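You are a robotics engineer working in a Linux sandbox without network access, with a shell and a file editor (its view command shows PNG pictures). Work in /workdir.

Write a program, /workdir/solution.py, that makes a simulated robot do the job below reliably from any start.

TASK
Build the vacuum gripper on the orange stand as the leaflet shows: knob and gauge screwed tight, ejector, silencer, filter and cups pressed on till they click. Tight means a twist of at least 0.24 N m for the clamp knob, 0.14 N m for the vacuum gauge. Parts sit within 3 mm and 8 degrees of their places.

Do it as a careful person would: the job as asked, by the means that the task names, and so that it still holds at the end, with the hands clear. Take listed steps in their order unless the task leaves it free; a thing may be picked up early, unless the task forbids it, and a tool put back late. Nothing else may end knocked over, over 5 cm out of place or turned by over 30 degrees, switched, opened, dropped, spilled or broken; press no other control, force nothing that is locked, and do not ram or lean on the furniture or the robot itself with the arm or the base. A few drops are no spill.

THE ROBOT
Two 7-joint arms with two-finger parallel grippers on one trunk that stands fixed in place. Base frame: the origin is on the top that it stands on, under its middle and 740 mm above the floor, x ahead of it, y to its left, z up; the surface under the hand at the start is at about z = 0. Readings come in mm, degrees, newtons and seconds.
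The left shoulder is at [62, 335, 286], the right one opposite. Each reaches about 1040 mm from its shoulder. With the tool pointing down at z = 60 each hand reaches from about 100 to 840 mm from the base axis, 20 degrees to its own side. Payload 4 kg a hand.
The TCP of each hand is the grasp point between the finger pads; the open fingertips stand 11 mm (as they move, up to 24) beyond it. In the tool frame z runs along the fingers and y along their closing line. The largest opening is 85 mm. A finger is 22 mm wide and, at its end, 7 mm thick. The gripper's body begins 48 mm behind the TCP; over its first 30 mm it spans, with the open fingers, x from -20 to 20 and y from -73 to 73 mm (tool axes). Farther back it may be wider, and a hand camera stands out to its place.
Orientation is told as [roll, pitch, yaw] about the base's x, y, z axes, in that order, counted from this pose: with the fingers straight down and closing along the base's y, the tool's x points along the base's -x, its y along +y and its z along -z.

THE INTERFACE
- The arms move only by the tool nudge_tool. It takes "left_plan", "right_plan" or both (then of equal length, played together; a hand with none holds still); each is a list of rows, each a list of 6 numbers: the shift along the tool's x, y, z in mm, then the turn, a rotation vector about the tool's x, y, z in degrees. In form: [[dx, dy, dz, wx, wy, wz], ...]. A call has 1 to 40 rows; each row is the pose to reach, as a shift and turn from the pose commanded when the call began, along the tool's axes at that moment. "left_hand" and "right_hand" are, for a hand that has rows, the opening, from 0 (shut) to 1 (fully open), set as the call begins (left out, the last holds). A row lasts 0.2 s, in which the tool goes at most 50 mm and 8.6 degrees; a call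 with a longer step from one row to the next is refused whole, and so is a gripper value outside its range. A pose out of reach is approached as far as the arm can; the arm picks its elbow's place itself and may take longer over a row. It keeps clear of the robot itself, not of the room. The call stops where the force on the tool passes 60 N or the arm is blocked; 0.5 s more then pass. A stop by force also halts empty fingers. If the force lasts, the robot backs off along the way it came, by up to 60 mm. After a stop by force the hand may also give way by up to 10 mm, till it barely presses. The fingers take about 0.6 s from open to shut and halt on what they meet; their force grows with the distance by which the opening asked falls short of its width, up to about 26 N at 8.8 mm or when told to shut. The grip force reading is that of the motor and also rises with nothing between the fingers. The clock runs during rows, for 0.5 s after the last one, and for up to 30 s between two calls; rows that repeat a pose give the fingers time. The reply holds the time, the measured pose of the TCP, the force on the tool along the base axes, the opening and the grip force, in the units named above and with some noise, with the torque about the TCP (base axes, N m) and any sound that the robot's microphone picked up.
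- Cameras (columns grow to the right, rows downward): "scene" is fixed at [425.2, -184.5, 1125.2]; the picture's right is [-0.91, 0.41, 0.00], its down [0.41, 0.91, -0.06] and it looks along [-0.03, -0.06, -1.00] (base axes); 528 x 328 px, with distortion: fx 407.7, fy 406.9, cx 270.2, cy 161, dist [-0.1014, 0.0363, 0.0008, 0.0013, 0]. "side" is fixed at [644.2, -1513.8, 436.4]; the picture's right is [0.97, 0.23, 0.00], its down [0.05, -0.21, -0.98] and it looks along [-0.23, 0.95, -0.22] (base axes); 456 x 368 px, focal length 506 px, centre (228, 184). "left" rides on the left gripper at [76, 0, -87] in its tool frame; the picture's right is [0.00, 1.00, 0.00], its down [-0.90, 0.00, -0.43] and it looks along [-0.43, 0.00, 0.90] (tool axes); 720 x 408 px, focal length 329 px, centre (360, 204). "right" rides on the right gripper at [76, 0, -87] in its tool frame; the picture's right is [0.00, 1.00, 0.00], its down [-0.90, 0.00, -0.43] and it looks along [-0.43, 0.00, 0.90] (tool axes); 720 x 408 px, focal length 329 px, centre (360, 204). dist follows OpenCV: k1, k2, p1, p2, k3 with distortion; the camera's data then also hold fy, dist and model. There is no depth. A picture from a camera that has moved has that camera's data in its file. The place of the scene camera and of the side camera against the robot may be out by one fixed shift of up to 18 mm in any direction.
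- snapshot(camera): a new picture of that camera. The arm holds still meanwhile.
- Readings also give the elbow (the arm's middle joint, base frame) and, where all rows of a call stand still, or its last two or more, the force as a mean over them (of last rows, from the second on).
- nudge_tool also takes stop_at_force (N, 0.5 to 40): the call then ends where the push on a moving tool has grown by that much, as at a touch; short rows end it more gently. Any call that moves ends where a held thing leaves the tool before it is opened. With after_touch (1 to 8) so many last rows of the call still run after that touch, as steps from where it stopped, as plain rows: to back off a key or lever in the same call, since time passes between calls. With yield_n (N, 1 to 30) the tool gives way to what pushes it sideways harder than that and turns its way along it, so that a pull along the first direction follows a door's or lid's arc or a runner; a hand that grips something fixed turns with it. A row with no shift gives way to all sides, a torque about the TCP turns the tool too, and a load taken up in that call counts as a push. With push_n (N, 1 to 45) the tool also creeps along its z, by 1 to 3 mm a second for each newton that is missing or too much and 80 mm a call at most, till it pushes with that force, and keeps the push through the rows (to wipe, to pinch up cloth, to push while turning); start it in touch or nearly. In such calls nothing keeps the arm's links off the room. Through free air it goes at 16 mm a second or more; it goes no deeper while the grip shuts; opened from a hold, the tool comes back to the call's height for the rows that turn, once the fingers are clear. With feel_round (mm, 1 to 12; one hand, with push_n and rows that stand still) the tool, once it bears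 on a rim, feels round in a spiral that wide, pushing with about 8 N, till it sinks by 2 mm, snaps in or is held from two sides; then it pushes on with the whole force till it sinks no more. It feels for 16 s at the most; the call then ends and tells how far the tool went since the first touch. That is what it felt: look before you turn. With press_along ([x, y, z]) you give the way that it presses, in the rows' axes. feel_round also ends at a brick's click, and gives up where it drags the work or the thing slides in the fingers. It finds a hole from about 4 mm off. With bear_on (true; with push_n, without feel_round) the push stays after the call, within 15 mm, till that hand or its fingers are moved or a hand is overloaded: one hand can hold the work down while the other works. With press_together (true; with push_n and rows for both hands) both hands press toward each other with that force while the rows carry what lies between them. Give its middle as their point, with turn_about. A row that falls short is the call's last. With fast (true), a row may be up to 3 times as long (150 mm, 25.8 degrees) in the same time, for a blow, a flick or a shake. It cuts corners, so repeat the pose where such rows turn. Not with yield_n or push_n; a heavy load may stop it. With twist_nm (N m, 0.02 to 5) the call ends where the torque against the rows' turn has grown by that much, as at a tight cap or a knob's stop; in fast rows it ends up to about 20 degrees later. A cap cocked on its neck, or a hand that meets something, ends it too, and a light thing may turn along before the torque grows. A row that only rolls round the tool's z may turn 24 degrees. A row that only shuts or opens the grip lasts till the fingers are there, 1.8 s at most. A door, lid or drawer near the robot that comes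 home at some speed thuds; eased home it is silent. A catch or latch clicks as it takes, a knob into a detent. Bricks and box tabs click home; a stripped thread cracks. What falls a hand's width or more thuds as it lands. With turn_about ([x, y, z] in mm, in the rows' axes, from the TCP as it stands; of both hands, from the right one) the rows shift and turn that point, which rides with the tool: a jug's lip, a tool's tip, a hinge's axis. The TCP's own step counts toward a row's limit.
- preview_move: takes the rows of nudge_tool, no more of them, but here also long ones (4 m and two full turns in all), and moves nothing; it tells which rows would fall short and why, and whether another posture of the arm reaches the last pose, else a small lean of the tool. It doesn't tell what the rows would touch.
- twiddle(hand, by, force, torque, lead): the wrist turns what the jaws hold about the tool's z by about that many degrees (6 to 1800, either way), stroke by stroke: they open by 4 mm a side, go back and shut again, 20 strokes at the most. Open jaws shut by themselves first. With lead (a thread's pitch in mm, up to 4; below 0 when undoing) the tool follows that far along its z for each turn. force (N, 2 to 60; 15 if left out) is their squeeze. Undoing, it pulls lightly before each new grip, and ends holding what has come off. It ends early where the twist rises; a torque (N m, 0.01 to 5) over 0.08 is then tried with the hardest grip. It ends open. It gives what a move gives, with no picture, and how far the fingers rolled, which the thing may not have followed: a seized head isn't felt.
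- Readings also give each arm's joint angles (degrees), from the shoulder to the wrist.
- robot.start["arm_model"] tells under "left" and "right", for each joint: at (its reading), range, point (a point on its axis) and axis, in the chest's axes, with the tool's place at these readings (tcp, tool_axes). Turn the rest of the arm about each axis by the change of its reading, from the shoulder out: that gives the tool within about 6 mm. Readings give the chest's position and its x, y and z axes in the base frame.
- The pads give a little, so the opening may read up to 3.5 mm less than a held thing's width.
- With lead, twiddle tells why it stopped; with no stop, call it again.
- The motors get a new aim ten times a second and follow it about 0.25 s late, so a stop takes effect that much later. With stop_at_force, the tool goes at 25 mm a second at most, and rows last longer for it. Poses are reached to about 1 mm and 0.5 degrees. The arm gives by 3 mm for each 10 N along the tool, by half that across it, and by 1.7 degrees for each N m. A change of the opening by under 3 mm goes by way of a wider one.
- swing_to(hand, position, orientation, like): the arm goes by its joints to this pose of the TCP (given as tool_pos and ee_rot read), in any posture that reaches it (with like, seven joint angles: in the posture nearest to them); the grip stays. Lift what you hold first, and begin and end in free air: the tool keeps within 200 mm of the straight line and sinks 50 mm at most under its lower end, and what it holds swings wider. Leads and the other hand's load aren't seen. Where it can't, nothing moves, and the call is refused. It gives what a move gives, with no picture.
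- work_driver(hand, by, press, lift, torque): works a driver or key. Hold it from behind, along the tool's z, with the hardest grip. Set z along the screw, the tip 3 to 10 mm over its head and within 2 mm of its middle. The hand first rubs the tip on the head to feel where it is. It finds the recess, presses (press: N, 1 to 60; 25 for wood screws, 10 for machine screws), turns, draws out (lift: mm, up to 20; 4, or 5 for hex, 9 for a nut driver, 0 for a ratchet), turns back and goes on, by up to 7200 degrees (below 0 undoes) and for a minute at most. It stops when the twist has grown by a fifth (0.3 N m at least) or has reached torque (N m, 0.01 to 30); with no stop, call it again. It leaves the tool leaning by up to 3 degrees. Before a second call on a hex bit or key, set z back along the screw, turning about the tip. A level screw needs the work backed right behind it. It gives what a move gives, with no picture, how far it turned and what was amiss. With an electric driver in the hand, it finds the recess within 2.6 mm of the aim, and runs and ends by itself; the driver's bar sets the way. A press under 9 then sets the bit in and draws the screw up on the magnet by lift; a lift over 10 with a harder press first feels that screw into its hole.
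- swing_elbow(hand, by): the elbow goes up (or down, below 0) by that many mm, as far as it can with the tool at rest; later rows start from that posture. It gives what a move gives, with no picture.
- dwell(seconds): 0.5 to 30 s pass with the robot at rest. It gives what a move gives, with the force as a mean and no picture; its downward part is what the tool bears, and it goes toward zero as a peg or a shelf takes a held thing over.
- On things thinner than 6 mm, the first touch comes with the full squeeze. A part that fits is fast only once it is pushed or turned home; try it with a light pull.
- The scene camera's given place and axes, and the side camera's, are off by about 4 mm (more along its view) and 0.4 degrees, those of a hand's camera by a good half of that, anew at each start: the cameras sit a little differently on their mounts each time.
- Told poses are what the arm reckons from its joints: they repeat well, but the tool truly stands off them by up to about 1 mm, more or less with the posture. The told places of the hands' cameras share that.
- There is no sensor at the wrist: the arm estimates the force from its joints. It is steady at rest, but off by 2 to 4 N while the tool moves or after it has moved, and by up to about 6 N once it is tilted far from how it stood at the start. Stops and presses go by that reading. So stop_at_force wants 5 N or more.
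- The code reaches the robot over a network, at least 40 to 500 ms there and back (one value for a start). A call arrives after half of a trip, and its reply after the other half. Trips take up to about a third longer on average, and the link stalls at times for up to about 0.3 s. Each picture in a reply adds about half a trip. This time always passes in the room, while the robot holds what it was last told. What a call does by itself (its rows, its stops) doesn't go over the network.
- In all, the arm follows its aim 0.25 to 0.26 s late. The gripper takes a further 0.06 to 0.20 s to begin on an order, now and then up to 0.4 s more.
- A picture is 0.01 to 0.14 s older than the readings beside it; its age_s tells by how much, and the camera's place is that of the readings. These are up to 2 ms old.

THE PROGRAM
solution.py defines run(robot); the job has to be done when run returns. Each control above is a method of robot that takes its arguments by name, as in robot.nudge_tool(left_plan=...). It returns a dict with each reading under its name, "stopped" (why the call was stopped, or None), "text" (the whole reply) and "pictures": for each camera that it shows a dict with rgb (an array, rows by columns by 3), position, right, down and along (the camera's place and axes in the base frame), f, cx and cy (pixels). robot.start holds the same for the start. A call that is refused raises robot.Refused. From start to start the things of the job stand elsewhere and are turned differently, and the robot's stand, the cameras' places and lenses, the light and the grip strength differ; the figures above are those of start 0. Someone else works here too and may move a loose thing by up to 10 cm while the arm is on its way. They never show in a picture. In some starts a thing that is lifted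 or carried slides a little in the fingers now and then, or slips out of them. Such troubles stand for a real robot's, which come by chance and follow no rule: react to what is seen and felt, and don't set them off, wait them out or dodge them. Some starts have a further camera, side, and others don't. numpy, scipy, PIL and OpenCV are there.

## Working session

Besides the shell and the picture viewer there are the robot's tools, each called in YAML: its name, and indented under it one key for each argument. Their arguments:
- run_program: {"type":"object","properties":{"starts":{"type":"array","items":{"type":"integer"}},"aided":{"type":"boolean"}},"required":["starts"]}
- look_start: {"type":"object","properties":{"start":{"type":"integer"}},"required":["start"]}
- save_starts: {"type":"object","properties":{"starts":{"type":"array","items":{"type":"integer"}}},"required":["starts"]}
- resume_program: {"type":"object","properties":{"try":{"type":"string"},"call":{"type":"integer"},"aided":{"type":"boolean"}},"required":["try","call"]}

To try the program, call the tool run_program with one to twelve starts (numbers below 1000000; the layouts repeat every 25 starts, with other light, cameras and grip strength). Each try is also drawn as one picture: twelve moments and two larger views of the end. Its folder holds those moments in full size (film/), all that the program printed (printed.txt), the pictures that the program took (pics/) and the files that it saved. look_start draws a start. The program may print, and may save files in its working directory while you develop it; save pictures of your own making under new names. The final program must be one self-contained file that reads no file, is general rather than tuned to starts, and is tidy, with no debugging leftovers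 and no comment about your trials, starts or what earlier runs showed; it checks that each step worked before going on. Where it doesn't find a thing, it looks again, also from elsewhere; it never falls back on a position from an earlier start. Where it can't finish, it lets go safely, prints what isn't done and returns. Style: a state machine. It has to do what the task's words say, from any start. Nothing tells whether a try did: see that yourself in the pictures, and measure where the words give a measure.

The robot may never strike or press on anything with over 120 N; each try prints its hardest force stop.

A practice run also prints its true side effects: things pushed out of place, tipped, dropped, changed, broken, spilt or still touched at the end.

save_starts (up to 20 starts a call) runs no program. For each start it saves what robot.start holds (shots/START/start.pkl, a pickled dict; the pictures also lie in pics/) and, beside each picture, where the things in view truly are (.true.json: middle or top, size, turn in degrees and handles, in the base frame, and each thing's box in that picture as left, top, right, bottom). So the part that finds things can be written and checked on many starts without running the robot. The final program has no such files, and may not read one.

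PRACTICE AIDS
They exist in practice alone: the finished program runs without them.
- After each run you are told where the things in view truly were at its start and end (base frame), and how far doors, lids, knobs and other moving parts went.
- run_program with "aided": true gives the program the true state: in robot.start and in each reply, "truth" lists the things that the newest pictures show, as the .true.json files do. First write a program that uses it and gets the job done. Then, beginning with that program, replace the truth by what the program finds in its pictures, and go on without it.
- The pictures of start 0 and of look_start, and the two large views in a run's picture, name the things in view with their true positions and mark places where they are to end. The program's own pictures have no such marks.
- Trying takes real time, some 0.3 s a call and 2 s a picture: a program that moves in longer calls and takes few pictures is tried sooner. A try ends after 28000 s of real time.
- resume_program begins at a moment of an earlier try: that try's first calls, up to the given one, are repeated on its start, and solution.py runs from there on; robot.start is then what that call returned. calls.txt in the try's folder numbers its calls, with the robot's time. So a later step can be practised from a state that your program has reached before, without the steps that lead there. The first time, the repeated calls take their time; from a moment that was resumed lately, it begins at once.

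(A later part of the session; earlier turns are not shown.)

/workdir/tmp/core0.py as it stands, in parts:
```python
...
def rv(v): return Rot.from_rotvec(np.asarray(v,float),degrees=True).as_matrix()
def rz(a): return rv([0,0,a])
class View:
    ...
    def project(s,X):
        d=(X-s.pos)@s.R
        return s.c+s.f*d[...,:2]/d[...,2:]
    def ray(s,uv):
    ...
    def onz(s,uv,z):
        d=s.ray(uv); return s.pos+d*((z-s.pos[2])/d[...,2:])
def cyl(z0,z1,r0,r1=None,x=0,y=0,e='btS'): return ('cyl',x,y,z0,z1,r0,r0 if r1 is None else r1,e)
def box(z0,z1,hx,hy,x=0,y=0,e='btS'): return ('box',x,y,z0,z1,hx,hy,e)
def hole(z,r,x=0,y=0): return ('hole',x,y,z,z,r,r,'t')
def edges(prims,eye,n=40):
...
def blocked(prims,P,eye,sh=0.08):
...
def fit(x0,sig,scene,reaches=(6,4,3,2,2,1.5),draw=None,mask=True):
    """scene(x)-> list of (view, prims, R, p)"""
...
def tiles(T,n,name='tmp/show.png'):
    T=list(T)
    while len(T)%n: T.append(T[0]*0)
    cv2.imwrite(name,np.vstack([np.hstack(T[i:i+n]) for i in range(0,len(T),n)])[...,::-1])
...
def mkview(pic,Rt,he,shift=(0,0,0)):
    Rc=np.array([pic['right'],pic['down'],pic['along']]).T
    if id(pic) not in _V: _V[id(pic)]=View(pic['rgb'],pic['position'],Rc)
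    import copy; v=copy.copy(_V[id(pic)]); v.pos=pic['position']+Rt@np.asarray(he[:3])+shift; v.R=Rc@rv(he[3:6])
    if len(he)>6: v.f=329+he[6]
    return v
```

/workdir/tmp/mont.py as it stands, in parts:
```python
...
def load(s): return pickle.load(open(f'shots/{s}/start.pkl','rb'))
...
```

View /workdir/tmp/show.png

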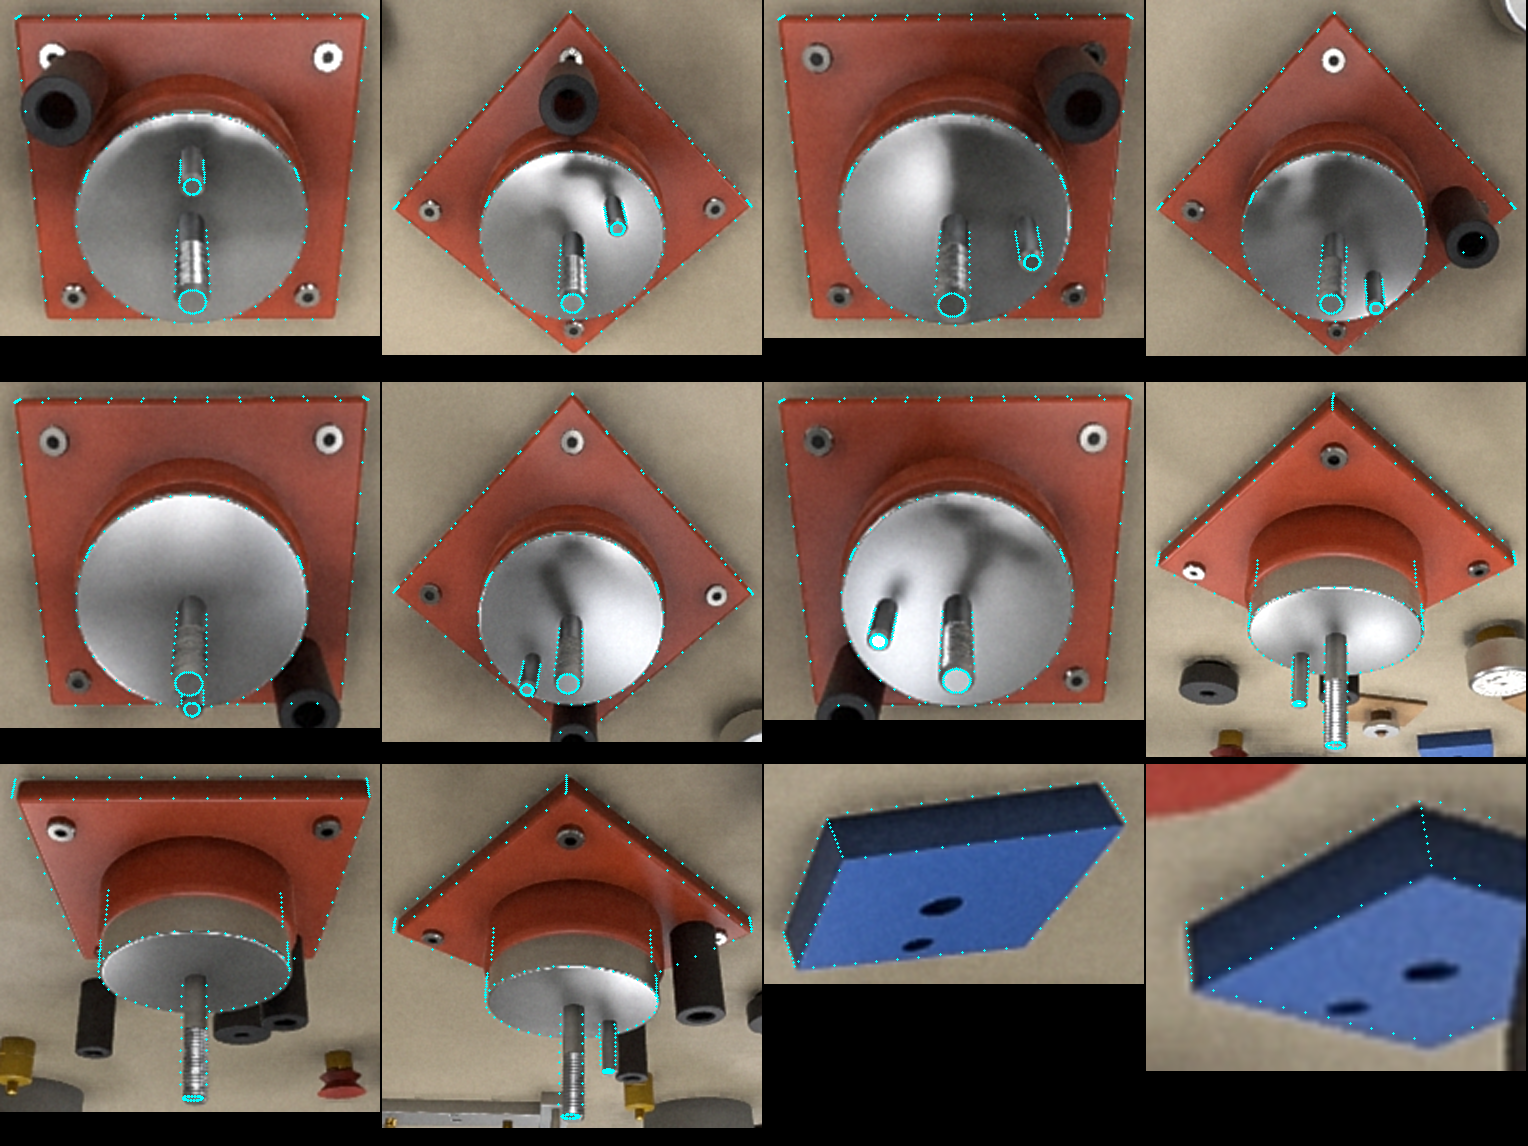

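```bash
cd /workdir; python3 - <<'E'
import re
s=open('tmp/core0.py').read()
s=s.replace("""        return s.c+s.f*d[...,:2]/d[...,2:]""","""        q=d[...,:2]/d[...,2:]
        return s.c+s.f*q*(1+getattr(s,'k1',0)*np.minimum((q*q).sum(-1,keepdims=True),2))""")
s=s.replace("    if len(he)>6: v.f=329+he[6]\n","    if len(he)>6: v.f=329+he[6]\n    if len(he)>7: v.k1=he[7]/100\n    if len(he)>8: v.c=np.array([360+he[8],204+he[9]])\n")
open('tmp/core0.py','w').write(s)
E
cat > tmp/m1.py <<'E'
import sys; sys.path.insert(0,'tmp')
from core0 import *
L=[l for l in pickle.load(open('runs/006_start8/log.pkl','rb')) if l['hand']=='right']
use=[l for l in L if l['name'].startswith(('rot','stand','partsA','partsB','w1.0','partsD'))]
names='hx hy hz ra rb rc df k1 cx cy Z X Y yaw half zb rcol zcol rdisc ztop rstud zstud xpin rpin zpin  PX PY Pyaw'.split()
x0=[1,2,5,-1,0,.2, 0,0,0,0,0, 302.5,-150.1,0, 50,8,35,28,31.5,40,4,80,-19.2,3,60, 200,-378,-121]
def scene(x):
    d=dict(zip(names,x)); o=[]
    pr=[box(0,d['zb'],d['half'],d['half']),cyl(d['zb'],d['zcol'],d['rcol'],e='b'),cyl(d['zcol'],d['ztop'],d['rdisc'],e='btS'),cyl(d['ztop'],d['zstud']-1,d['rstud'],e='S'),cyl(d['zstud']-1,d['zstud'],d['rstud'],d['rstud']-1,e='t'),cyl(d['ztop'],d['zpin']-1,d['rpin'],x=d['xpin'],e='S'),cyl(d['zpin']-1,d['zpin'],d['rpin'],d['rpin']-1,x=d['xpin'],e='t')]
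    for l in use:
        v=mkview(l['pic'],l['R'],x[:10])
        o.append((v,pr,rz(d['yaw']),np.array([d['X'],d['Y'],d['Z']])))
    for l in L:
        if l['name'] in('partsA','partsC','partsD','partsB','rot45','rot90'):
            o.append((mkview(l['pic'],l['R'],x[:10]),[box(0,12,27,27)],rz(d['Pyaw']),np.array([d['PX'],d['PY'],d['Z']])))
    return o
for extra in ([1e-3,1e-3,1e-3,1e-3,5],[10,1e-3,1e-3,1e-3,5],[10,5,1e-3,1e-3,5],[10,5,10,10,5]):
    sig=[5,5,5,1,1,1]+extra+[10,10,10]+[5]*11+[3,3,2]
    dr=[380]
    x,s,e=fit(x0,sig,scene,reaches=(6,4,3,3,2,2,1.5),draw=dr)
    print({n:(round(a,2)) for n,a,b in zip(names,x.tolist(),s)},e)
E
python3 tmp/m1.py
```

```text
{'hx': -0.16, 'hy': 1.69, 'hz': 4.8, 'ra': -0.65, 'rb': -0.01, 'rc': 0.27, 'df': -0.0, 'k1': -0.0, 'cx': -0.0, 'cy': -0.0, 'Z': 1.1, 'X': 302.54, 'Y': -150.22, 'yaw': -0.0, 'half': 49.69, 'zb': 7.02, 'rcol': 34.01, 'zcol': 26.85, 'rdisc': 31.3, 'ztop': 38.97, 'rstud': 3.98, 'zstud': 80.22, 'xpin': -19.16, 'rpin': 2.97, 'zpin': 59.88, 'PX': 201.17, 'PY': -379.49, 'Pyaw': -121.41} 0.39385760696923594
{'hx': -0.59, 'hy': 1.76, 'hz': 5.39, 'ra': -0.63, 'rb': -0.03, 'rc': 0.26, 'df': -1.3, 'k1': -0.0, 'cx': 0.0, 'cy': -0.0, 'Z': 1.19, 'X': 302.53, 'Y': -150.22, 'yaw': 0.0, 'half': 49.7, 'zb': 7.01, 'rcol': 34.01, 'zcol': 26.84, 'rdisc': 31.29, 'ztop': 38.96, 'rstud': 3.95, 'zstud': 80.24, 'xpin': -19.12, 'rpin': 2.95, 'zpin': 59.98, 'PX': 201.18, 'PY': -379.47, 'Pyaw': -121.43} 0.4014012737659694
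{'hx': -0.47, 'hy': 1.8, 'hz': 5.66, 'ra': -0.68, 'rb': -0.04, 'rc': 0.23, 'df': -1.07, 'k1': -0.3, 'cx': -0.0, 'cy': -0.0, 'Z': 1.15, 'X': 302.54, 'Y': -150.22, 'yaw': 0.03, 'half': 49.64, 'zb': 7.02, 'rcol': 33.96, 'zcol': 26.85, 'rdisc': 31.26, 'ztop': 38.93, 'rstud': 3.95, 'zstud': 80.09, 'xpin': -19.11, 'rpin': 2.95, 'zpin': 59.86, 'PX': 201.32, 'PY': -379.42, 'Pyaw': -121.44} 0.39687016420877086
{'hx': -0.28, 'hy': 1.8, 'hz': 6.32, 'ra': -0.14, 'rb': -0.15, 'rc': 0.23, 'df': -1.42, 'k1': -0.55, 'cx': -0.67, 'cy': -3.84, 'Z': 1.09, 'X': 302.53, 'Y': -150.21, 'yaw': 0.04, 'half': 49.72, 'zb': 6.98, 'rcol': 33.98, 'zcol': 26.82, 'rdisc': 31.26, 'ztop': 38.93, 'rstud': 3.94, 'zstud': 79.76, 'xpin': -19.08, 'rpin': 2.95, 'zpin': 59.66, 'PX': 201.22, 'PY': -379.32, 'Pyaw': -121.39} 0.3785245015717209
```

```bash
cd /workdir; cat > tmp/m2.py <<'E'
import sys; sys.path.insert(0,'tmp')
from core0 import *
L=[l for l in pickle.load(open('runs/006_start8/log.pkl','rb')) if l['hand']=='right']
he=[-0.16,1.69,4.8,-0.65,-0.01,0.27]
NOM=np.array([75.7,0,-87.6])
Rs=[l['R'].T@np.array([l['pic']['right'],l['pic']['down'],l['pic']['along']]).T for l in L]
print(Rot.from_matrix(Rs).mean().as_matrix().round(4))
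Rn=Rot.from_matrix(Rs).mean().as_matrix()
T=[]
for n in ('w1.0','w0.5','w0.2'):
    l=[l for l in L if l['name']==n][0]
    v=View(l['pic']['rgb'],NOM+he[:3],Rn@rv(he[3:]))
    w=l['width']/2
    zt={'w1.0':11,'w0.5':22,'w0.2':24}[n]
    k=5
    u0=int(v.project(np.array([11,w,zt]))[0])-25
    im=cv2.resize(l['pic']['rgb'][225:408,u0:u0+110],None,fx=k,fy=k,interpolation=cv2.INTER_CUBIC)
    im=(255*(im/255.)**0.6).astype(np.uint8)
    pr=[box(zt-37.5,zt,11,3.5,y=w+3.5)]
    P,_,_=edges(pr,v.pos); P=P[~blocked(pr,P,v.pos)]
    for a in (v.project(P)-[u0,225]+.5)*k-.5: cv2.circle(im,tuple(np.round(a).astype(int)),2,(0,255,255),-1)
    T.append(im)
tiles(T,3)
E
python3 tmp/m2.py
```

```text
[[ 5.000e-04 -9.028e-01 -4.302e-01]
 [ 1.000e+00  4.000e-04  4.000e-04]
 [-2.000e-04 -4.302e-01  9.028e-01]]
```

View /workdir/tmp/show.png

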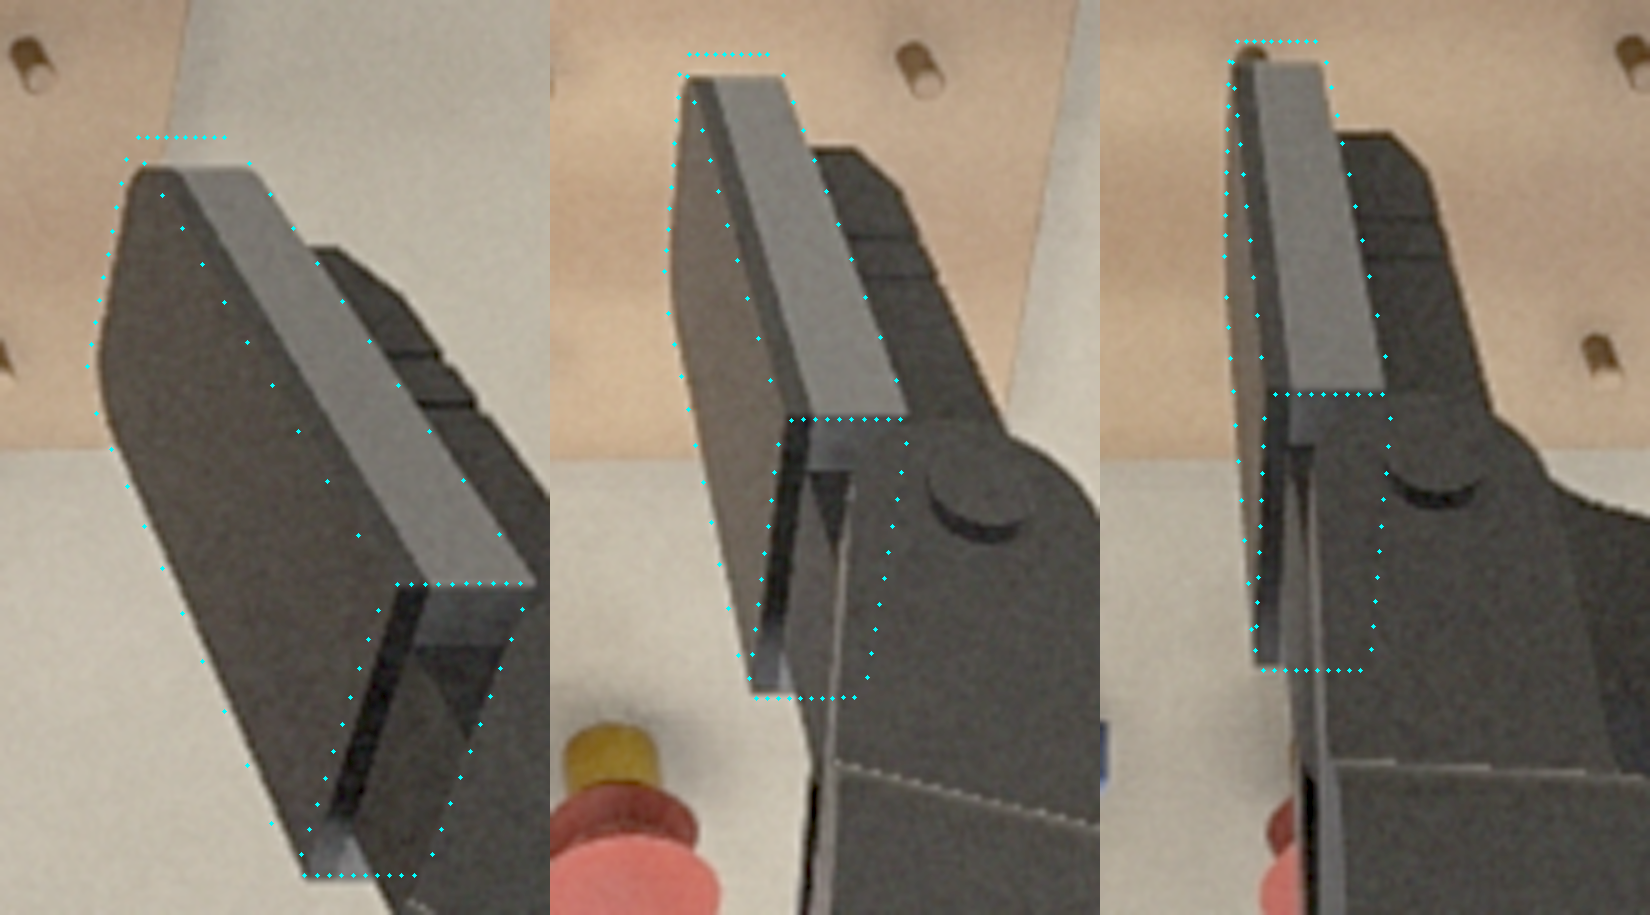

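```bash
cd /workdir; cat > tmp/m3.py <<'E'
import sys; sys.path.insert(0,'tmp')
import core0
from core0 import *
L=[l for l in pickle.load(open('runs/006_start8/log.pkl','rb')) if l['hand']=='right']
he=np.array([-0.16,1.69,4.8,-0.65,-0.01,0.27])
NOM=np.array([75.7,0,-87.6]); a=math.radians(25.48)
Rn=np.array([[0,-math.cos(a),-math.sin(a)],[1,0,0],[0,-math.sin(a),math.cos(a)]])
def fedges(g,eye,n=40):
    w,zt,yi,ym,yo,rc,ln,hx=g
    P=[];T=[]
    def line(a,b,n):
        a,b=np.array(a),np.array(b); t=np.linspace(0,1,n)[:,None]; P.append(a+t*(b-a)); T.append(np.tile((b-a)/np.linalg.norm(b-a),(n,1)))
    an=math.atan2(eye[2]-(zt-rc),eye[0]-(hx-rc))+math.acos(rc/math.hypot(eye[2]-zt+rc,eye[0]-hx+rc))
    for s in (1,-1):
        h=w/2
        line([hx-rc-1,s*(h+yi),zt],[-hx+rc,s*(h+yi),zt],8)
        line([-hx,s*(h+yi),zt-rc-1],[-hx,s*(h+yi),zt-ln+2],16)
        line([hx-rc+rc*math.cos(an),s*(h+1.5),zt-rc+rc*math.sin(an)],[hx-rc+rc*math.cos(an),s*(h+6),zt-rc+rc*math.sin(an)],8)
        line([hx,s*(h+yo),zt-rc-1],[hx,s*(h+yo),zt-ln+2],10)
        line([hx,s*(h+ym),zt-rc-1],[hx,s*(h+ym),zt-ln+2],10)
        line([hx,s*(h+3),zt-ln],[hx,s*(h+6.3),zt-ln],5)
    P=np.vstack(P)
    return P,np.vstack(T),np.zeros(len(P))
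core0.edges=fedges; core0.blocked=lambda pr,P,eye: np.zeros(len(P),bool)
W=[l for l in L if l['name'][0]=='w' and l['width']>15]
V=[View(l['pic']['rgb'],NOM+he[:3],Rn@rv(he[3:])) for l in W]
def scene(x): return [(v,[l['width'],x[6+i],*x[:6]],np.eye(3),np.zeros(3)) for i,(l,v) in enumerate(zip(W,V))]
zt0=[11+math.sqrt(57.15**2-(l['width']/2-4.9)**2)-43.04 for l in W]
dr=[380]
x,s,e=fit([0.3,1.8,7,4,37,11]+zt0,[2]*6+[2]*len(W),scene,reaches=(4,3,2,2,1.5),mask=False,draw=dr)
print(x[:6].round(2),[(l['width'],round(a,2),round(b,2)) for l,a,b in zip(W,x[6:].tolist(),zt0)],e)
g=[85.05,x[-1],*x[:6]]
H=[]
for s in range(25):
    st=pickle.load(open(f'shots/{s}/start.pkl','rb'))
    for h in('left','right'):
        v0=View(st['pictures'][h]['rgb'],NOM,Rn)
        def sc(x):
            import copy; v=copy.copy(v0); v.pos=NOM+x[:3]; v.R=Rn@rv(x[3:]); return [(v,g,np.eye(3),np.zeros(3))]
        y,sg,e=fit(np.zeros(6),[3,3,4,.3,.3,.3],sc,reaches=(16,12,8,6,4,3,2,2,1.5),mask=False)
        H.append(np.r_[Rn.T@y[:3],y[3:],e])
        if s==8: print(h,y.round(2),sg.round(2))
H=np.array(H); np.set_printoptions(suppress=True,linewidth=150)
ok=H[:,6]<0.35
print(ok.sum(),H[ok].mean(0).round(2),H[ok].std(0).round(2),np.abs(H[ok]).max(0).round(2),np.sort(H[:,6]).round(2))
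E
python3 tmp/m3.py
```

```text
[ 0.33  1.76  6.91  5.14 37.53 11.26] [(64.0, 17.83, 18.28), (41.9, 22.22, 22.81), (33.9, 23.18, 23.83), (25.3, 23.86, 24.58), (17.3, 24.21, 24.99), (85.1, 10.66, 10.96)] 0.3408032978653032
left [0.89 0.37 1.21 0.05 0.15 0.  ] [0.14 0.29 0.13 0.1  0.12 0.06]
right [-0.67  1.76  4.73 -0.49 -0.01  0.13] [0.13 0.27 0.12 0.1  0.12 0.05]
50 [ 0.13 -0.62 -0.45 -0.09  0.1  -0.03  0.16] [1.21 1.38 2.87 0.15 0.11 0.1  0.04] [3.37 3.78 7.15 0.49 0.3  0.24 0.3 ] [0.1  0.1  0.11 0.11 0.11 0.11 0.12 0.12 0.12 0.13 0.13 0.13 0.13 0.13 0.14 0.14 0.14 0.14 0.14 0.14 0.14 0.14 0.15 0.15 0.15 0.15 0.16 0.16 0.16
 0.16 0.16 0.16 0.17 0.17 0.17 0.18 0.18 0.19 0.19 0.19 0.2  0.2  0.21 0.21 0.21 0.21 0.22 0.22 0.23 0.3 ]
```

```bash
cd /workdir; cat > tmp/m4.py <<'E'
import sys; sys.path.insert(0,'tmp')
from core0 import *
L=[l for l in pickle.load(open('runs/006_start8/log.pkl','rb')) if l['hand']=='right']
he=np.array([-0.4,1.72,4.8,-0.57,-0.01,0.2])
D={l['name']:mkview(l['pic'],l['R'],he) for l in L}
T=[]
for c,ns in [([322,-318,23],['partsA','partsB']),([202,-456,14],['partsC']),([397,-267,16],['partsA','standT']),([412,-95,12],['standV']),([311,-253,14],['standT','standV']),([124,-33,17],['partsE','partsD']),([178,-172,8],['partsE','standU']),([207,-283,12],['standV','partsD','partsC']),([210,-99,18],['partsE'])]:
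    for n in ns:
        v=D[n]; c=np.array(c,float); uv=v.project(c); z=(c-v.pos)@v.R[:,2]; r=329*26/z*1.15
        M=np.array([[-190/r,0,190+uv[0]*190/r],[0,-190/r,190+uv[1]*190/r]])
        T.append(cv2.warpAffine(v.rgb,M,(380,380),flags=cv2.INTER_CUBIC))
tiles(T,4)
E
python3 tmp/m4.py
```

```text
(no output)
```

View /workdir/tmp/show.png

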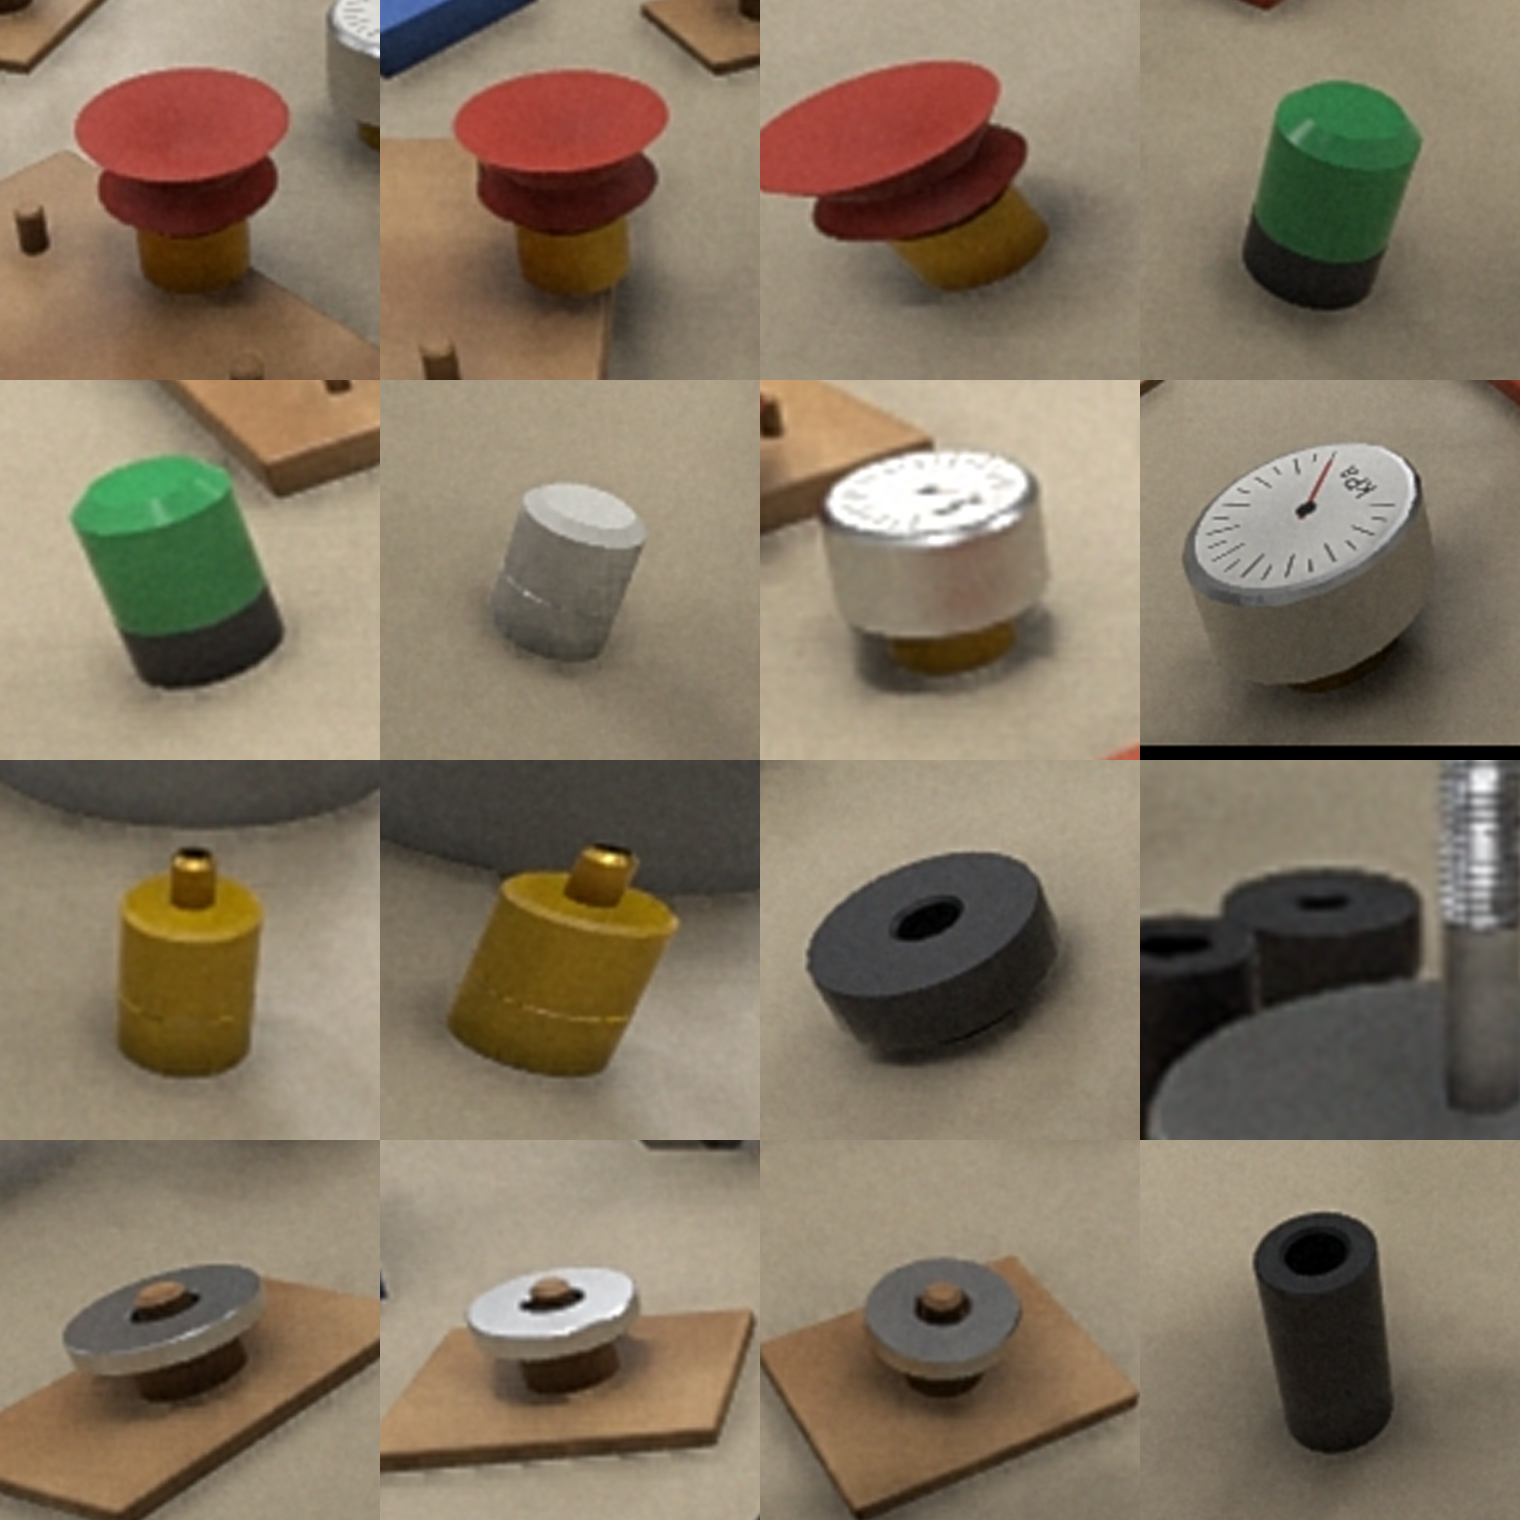

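```bash
cd /workdir; cat > tmp/m5.py <<'E'
import sys; sys.path.insert(0,'tmp')
from core0 import *
L=[l for l in pickle.load(open('runs/006_start8/log.pkl','rb')) if l['hand']=='right']
he=np.array([-0.4,1.72,4.8,-0.57,-0.01,0.2])
D={l['name']:mkview(l['pic'],l['R'],he) for l in L}
T=[]
def do(name,c,par,mk,maxd=260,views=None,R=np.eye(3),show=2):
    c=np.array(c,float); vs=[]
    for n,v in D.items():
        uv=v.project(c+[0,0,15]); z=(c-v.pos)@v.R[:,2]
        if n[0]=='w' and n!='w1.0': continue
        if views and n not in views: continue
        if 20<uv[0]<700 and 20<uv[1]<245 and 0<z<maxd: vs.append((n,v))
    vs.sort(key=lambda a:(a[1].pos[2]-c[2])/np.linalg.norm(a[1].pos-c)*0.3+np.linalg.norm(a[1].pos-c)/1000)
    k=len(par); x0=list(par.values())+[0,0]+[0,0,0]*len(vs)
    def scene(x):
        d=dict(zip(par,x))
        return [(v,mk(**d),R,c+[x[k],x[k+1],0]+x[k+2+3*i:k+5+3*i]) for i,(n,v) in enumerate(vs)]
    dr=[380]
    x,s,e=fit(x0,[1.5]*k+[3,3]+[.4]*(3*len(vs)),scene,reaches=(5,4,3,2,2,1.5),draw=dr)
    print(name,len(vs),{n:round(a,1) for n,a in zip(par,x.tolist())},x[k:k+2].round(1),round(e,2))
    T.extend(dr[1:1+show])
do('cup',[322,-318,9],dict(rs=8,zs=11,rb=13,zb=15,rn=9,zn=19,rt=16,h=27),lambda rs,zs,rb,zb,rn,zn,rt,h:[cyl(0,zs,rs,e='bS'),cyl(zs,zb,rs,rb,e='t'),cyl(zb,zn,rb,rn,e='t'),cyl(zn,h,rn,rt,e='t')])
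do('filter',[397,-267,0],dict(r=10.5,zb=9,zc=29,h=32,rt=7.5),lambda r,zb,zc,h,rt:[cyl(0,zb,r),cyl(zb,zc,r,e='tS'),cyl(zc,h,r,rt,e='t')])
do('sil',[412,-95,0],dict(r=8,zc=22,h=24,rt=6),lambda r,zc,h,rt:[cyl(0,zc,r),cyl(zc,h,r,rt,e='t')])
do('gauge',[311,-253,0],dict(rs=9,zs=10,r=16.5,zc=26,h=27,rt=15),lambda rs,zs,r,zc,h,rt:[cyl(0,zs,rs,e='bS'),cyl(zs,zc,r),cyl(zc,h,r,rt,e='t')])
do('ej',[124,-33,0],dict(r=11,zc=26,rn=3,h=34),lambda r,zc,rn,h:[cyl(0,zc,r),cyl(zc,h,rn)],maxd=300)
do('knob',[178,-172,0],dict(rs=11,zs=5,r=16,h=16,rh=4.5),lambda rs,zs,r,h,rh:[cyl(0,zs,rs,e='bS'),cyl(zs,h,r),hole(h,rh)])
do('washer',[207,-283,0],dict(r=12,z0=13,h=17,rh=4.5,rp=7,zp=4),lambda r,z0,h,rh,rp,zp:[cyl(z0,h,r),hole(h,rh),cyl(zp,z0,rp,e='bS')])
do('sleeve',[210,-99,0],dict(r=9,h=36,rh=4.5),lambda r,h,rh:[cyl(0,h,r),hole(h,rh)])
do('plate',[200,-378,0],dict(a=27,h=12,r1=5,r2=4,d=19),lambda a,h,r1,r2,d:[box(0,h,a,a),hole(h,r1),hole(h,r2,y=-d)],R=rz(-121),maxd=300)
tiles(T[:16],4)
E
python3 tmp/m5.py
```

```text
cup 5 {'rs': 8.9, 'zs': 11.0, 'rb': 13.9, 'zb': 15.8, 'rn': 7.4, 'zn': 22.0, 'rt': 16.1, 'h': 26.8} [ 0.6 -0.6] 0.1
filter 7 {'r': 10.3, 'zb': 10.3, 'zc': 28.5, 'h': 31.7, 'rt': 7.5} [ 0.7 -0.6] 0.13
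sil 3 {'r': 8.0, 'zc': 21.8, 'h': 21.9, 'rt': 8.0} [0.2 0.4] 0.11
gauge 9 {'rs': 9.6, 'zs': 10.7, 'r': 16.3, 'zc': 28.4, 'h': 27.0, 'rt': 15.0} [ 0.8 -1.1] 0.18
ej 4 {'r': 10.8, 'zc': 24.9, 'rn': 2.2, 'h': 33.9} [ 0.1 -0.4] 0.19
knob 4 {'rs': 11.6, 'zs': 4.9, 'r': 15.7, 'h': 15.6, 'rh': 4.9} [ 0.3 -0.6] 0.21
washer 4 {'r': 11.8, 'z0': 13.3, 'h': 17.4, 'rh': 4.4, 'rp': 6.8, 'zp': 4.4} [ 0.4 -1.4] 0.17
sleeve 7 {'r': 8.9, 'h': 35.1, 'rh': 4.5} [ 0.2 -0.3] 0.16
plate 3 {'a': 27.0, 'h': 11.6, 'r1': 4.3, 'r2': 3.4, 'd': 19.2} [ 0.5 -1.9] 0.11
```

View /workdir/tmp/show.png

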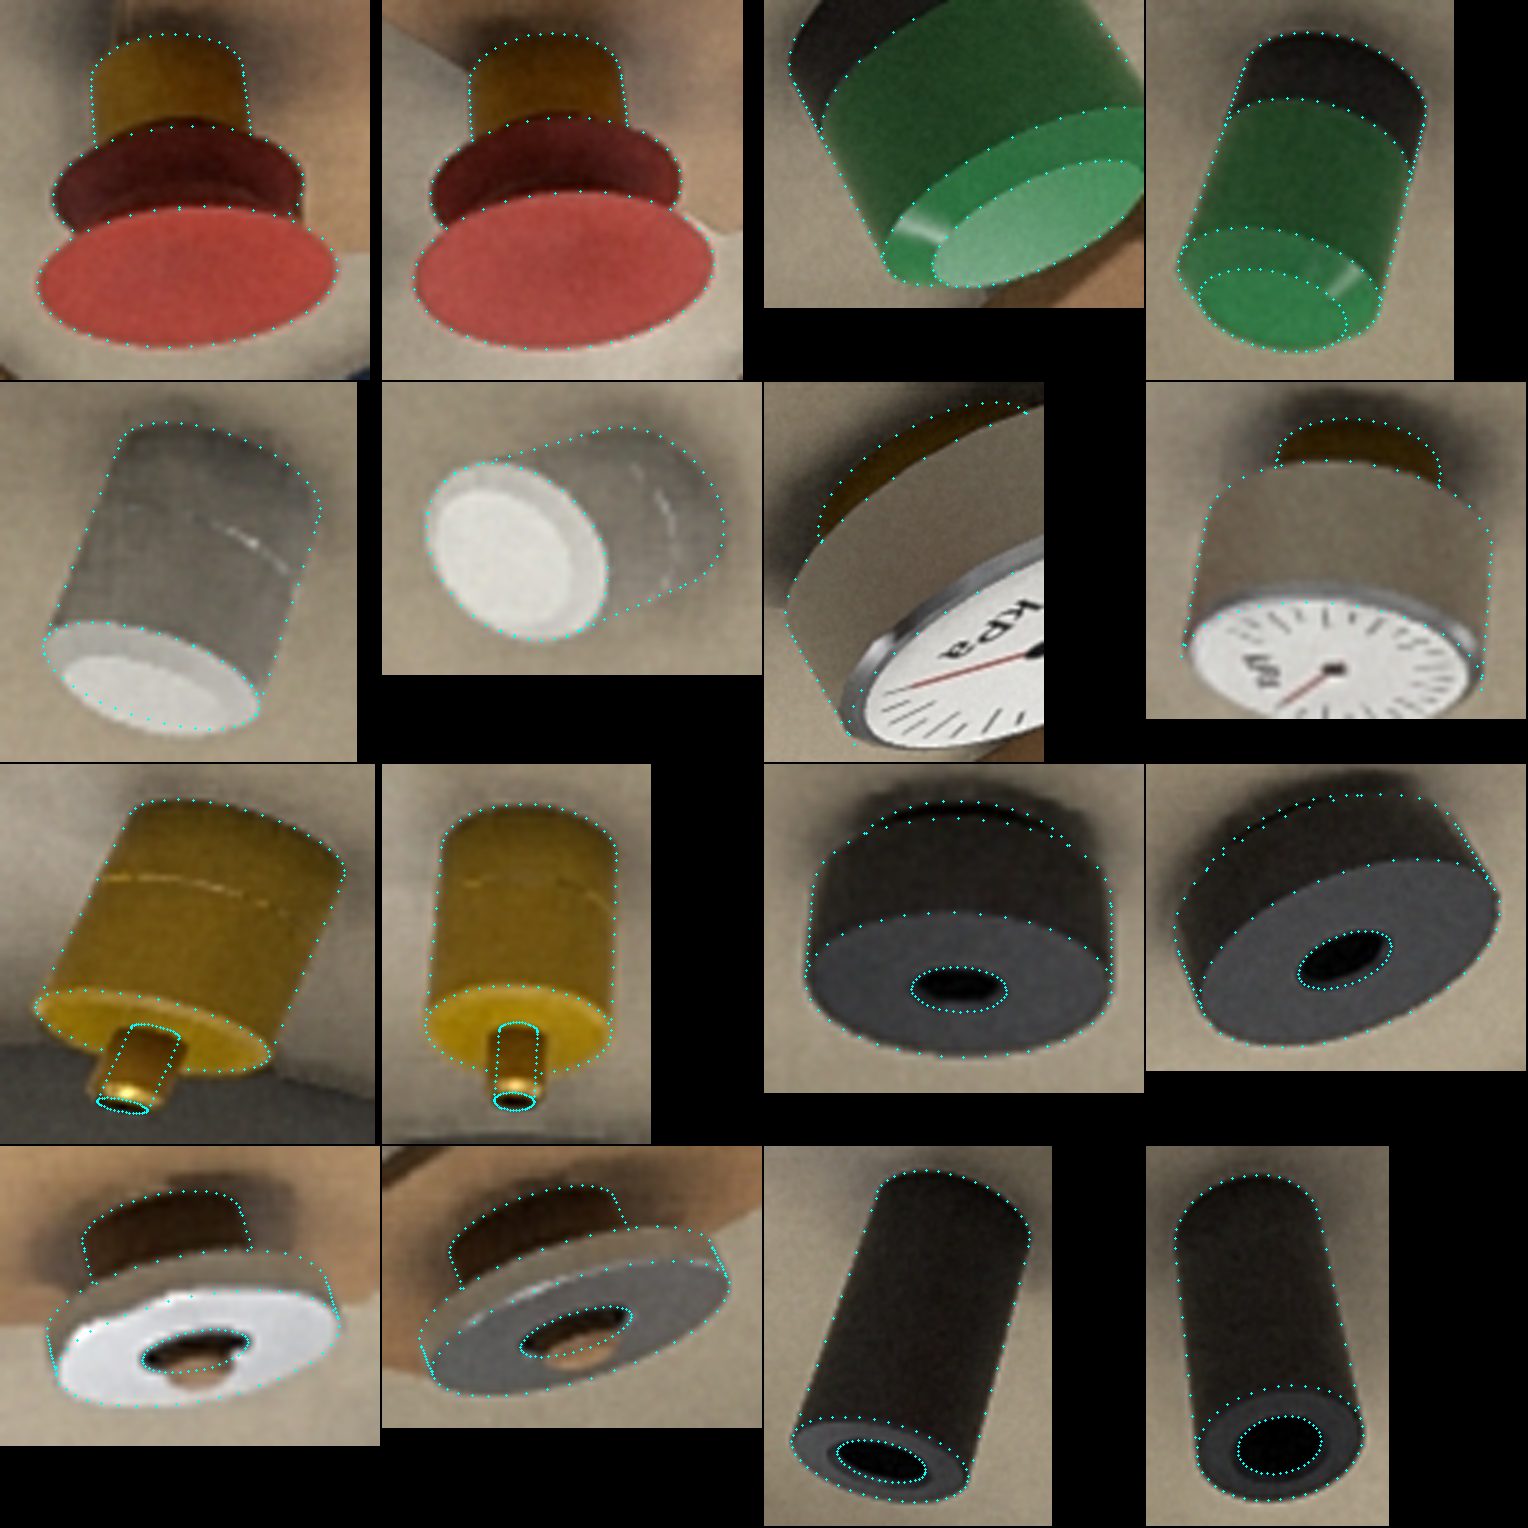

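```bash
cd /workdir; cat > tmp/m6.py <<'E'
import sys; sys.path.insert(0,'tmp')
from core0 import *
a=math.radians(25.48)
Rn=np.array([[0,-math.cos(a),-math.sin(a)],[1,0,0],[0,-math.sin(a),math.cos(a)]])
he=[0.89+.3,0.37,1.21,0.05,0.15,0]
pics=[pickle.load(open(f'runs/004_start8/{n}.pkl','rb')) for n in('frameA','frameB','frameC')]
pics+=[l['pic'] for l in pickle.load(open('runs/006_start8/log.pkl','rb')) if l['name'] in('lrot-45','lrot-90','lrot-135')]
vs=[mkview(p,np.array([p['right'],p['down'],p['along']]).T@Rn.T,he) for p in pics]
v=vs[0]
for n,uv,z in (('hole',(360,607-408),10),('pin',(354,633-408),10),('g',(451,627-408),19),('e',(284,599-408),19),('f',(212,587-408),19),('stem',(174,516-408),58),('stem',(566,586-408),58),('c',(195,474-408),10),('c',(241,482-408),10),('c',(240,547-408),10)):
    print(n,((v.onz(np.array(uv),z)-[166,146,0])@rz(40)).round(1))
par=dict(X=166,Y=146,yaw=40,t=10,hw=25,cx=88,cw=13,cl=61,sx=88,sy=48,sr=4,sh=58,xg=55,rg=4.5,hg=19,xe=-46,re=4.5,he=19,xf=-88,rf=3.2,hf=19,yp=-19,r1=4.3,r2=3.4)
def mk(X,Y,yaw,t,hw,cx,cw,cl,sx,sy,sr,sh,xg,rg,hg,xe,re,he,xf,rf,hf,yp,r1,r2):
    pr=[box(0,t,cx-cw,hw,e='bt'),box(0,t,cw,cl,x=cx),box(0,t,cw,cl,x=-cx),hole(t,r1),hole(t,r2,y=yp)]
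    for i in(1,-1):
        for j in (1,-1): pr+=[cyl(t,sh-1,sr,x=i*sx,y=j*sy,e='bS'),cyl(sh-1,sh,sr,sr-1,x=i*sx,y=j*sy,e='t')]
    for x,r,h in((xg,rg,hg),(xe,re,he),(xf,rf,hf)): pr+=[cyl(t,h-1,r,x=x,e='bS'),cyl(h-1,h,r,r-1,x=x,e='t')]
    return pr,rz(yaw),np.array([X,Y,0])
k=len(par)
def scene(x):
    pr,R,p=mk(*x[:k])
    return [(v,pr,R,p+x[k+3*i:k+3*i+3]) for i,v in enumerate(vs)]
if len(sys.argv)>1:
    par.update(eval(sys.argv[1]))
    dr=[780]
    x,s,e=fit(list(par.values())+[0]*3*len(vs),[3]*k+[.4]*3*len(vs),scene,reaches=(8,6,5,4,3,2,2,1.5),draw=dr)
    print({n:round(a,1) for n,a in zip(par,x.tolist())},e)
    tiles([dr[1][:520],dr[3][:520]],2)
E
python3 tmp/m6.py
```

```text
hole [-0.2 -2.1 10. ]
pin [ -0.8 -21.5  10. ]
g [57.3 -1.5 19. ]
e [-46.6  -0.9  19. ]
f [-89.1  -0.7  19. ]
stem [-88.2  47.4  58. ]
stem [87.5 46.9 58. ]
c [-100.6   59.3   10. ]
c [-76.3  59.6  10. ]
c [-76.2  23.5  10. ]
```

```bash
cd /workdir; python3 tmp/m6.py "dict(X=167,Y=144.7,xg=57.5,yaw=39.7)" | tail -1
```

```text
{'X': 166.4, 'Y': 143.1, 'yaw': 39.7, 't': 3.9, 'hw': 27.0, 'cx': 91.4, 'cw': 12.8, 'cl': 62.7, 'sx': 91.5, 'sy': 49.9, 'sr': 4.1, 'sh': 51.5, 'xg': 60.2, 'rg': 5.1, 'hg': 13.1, 'xe': -48.0, 're': 5.1, 'he': 13.7, 'xf': -91.7, 'rf': 3.0, 'hf': 13.5, 'yp': -19.7, 'r1': 4.5, 'r2': 3.5} 0.1857717181638239
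```

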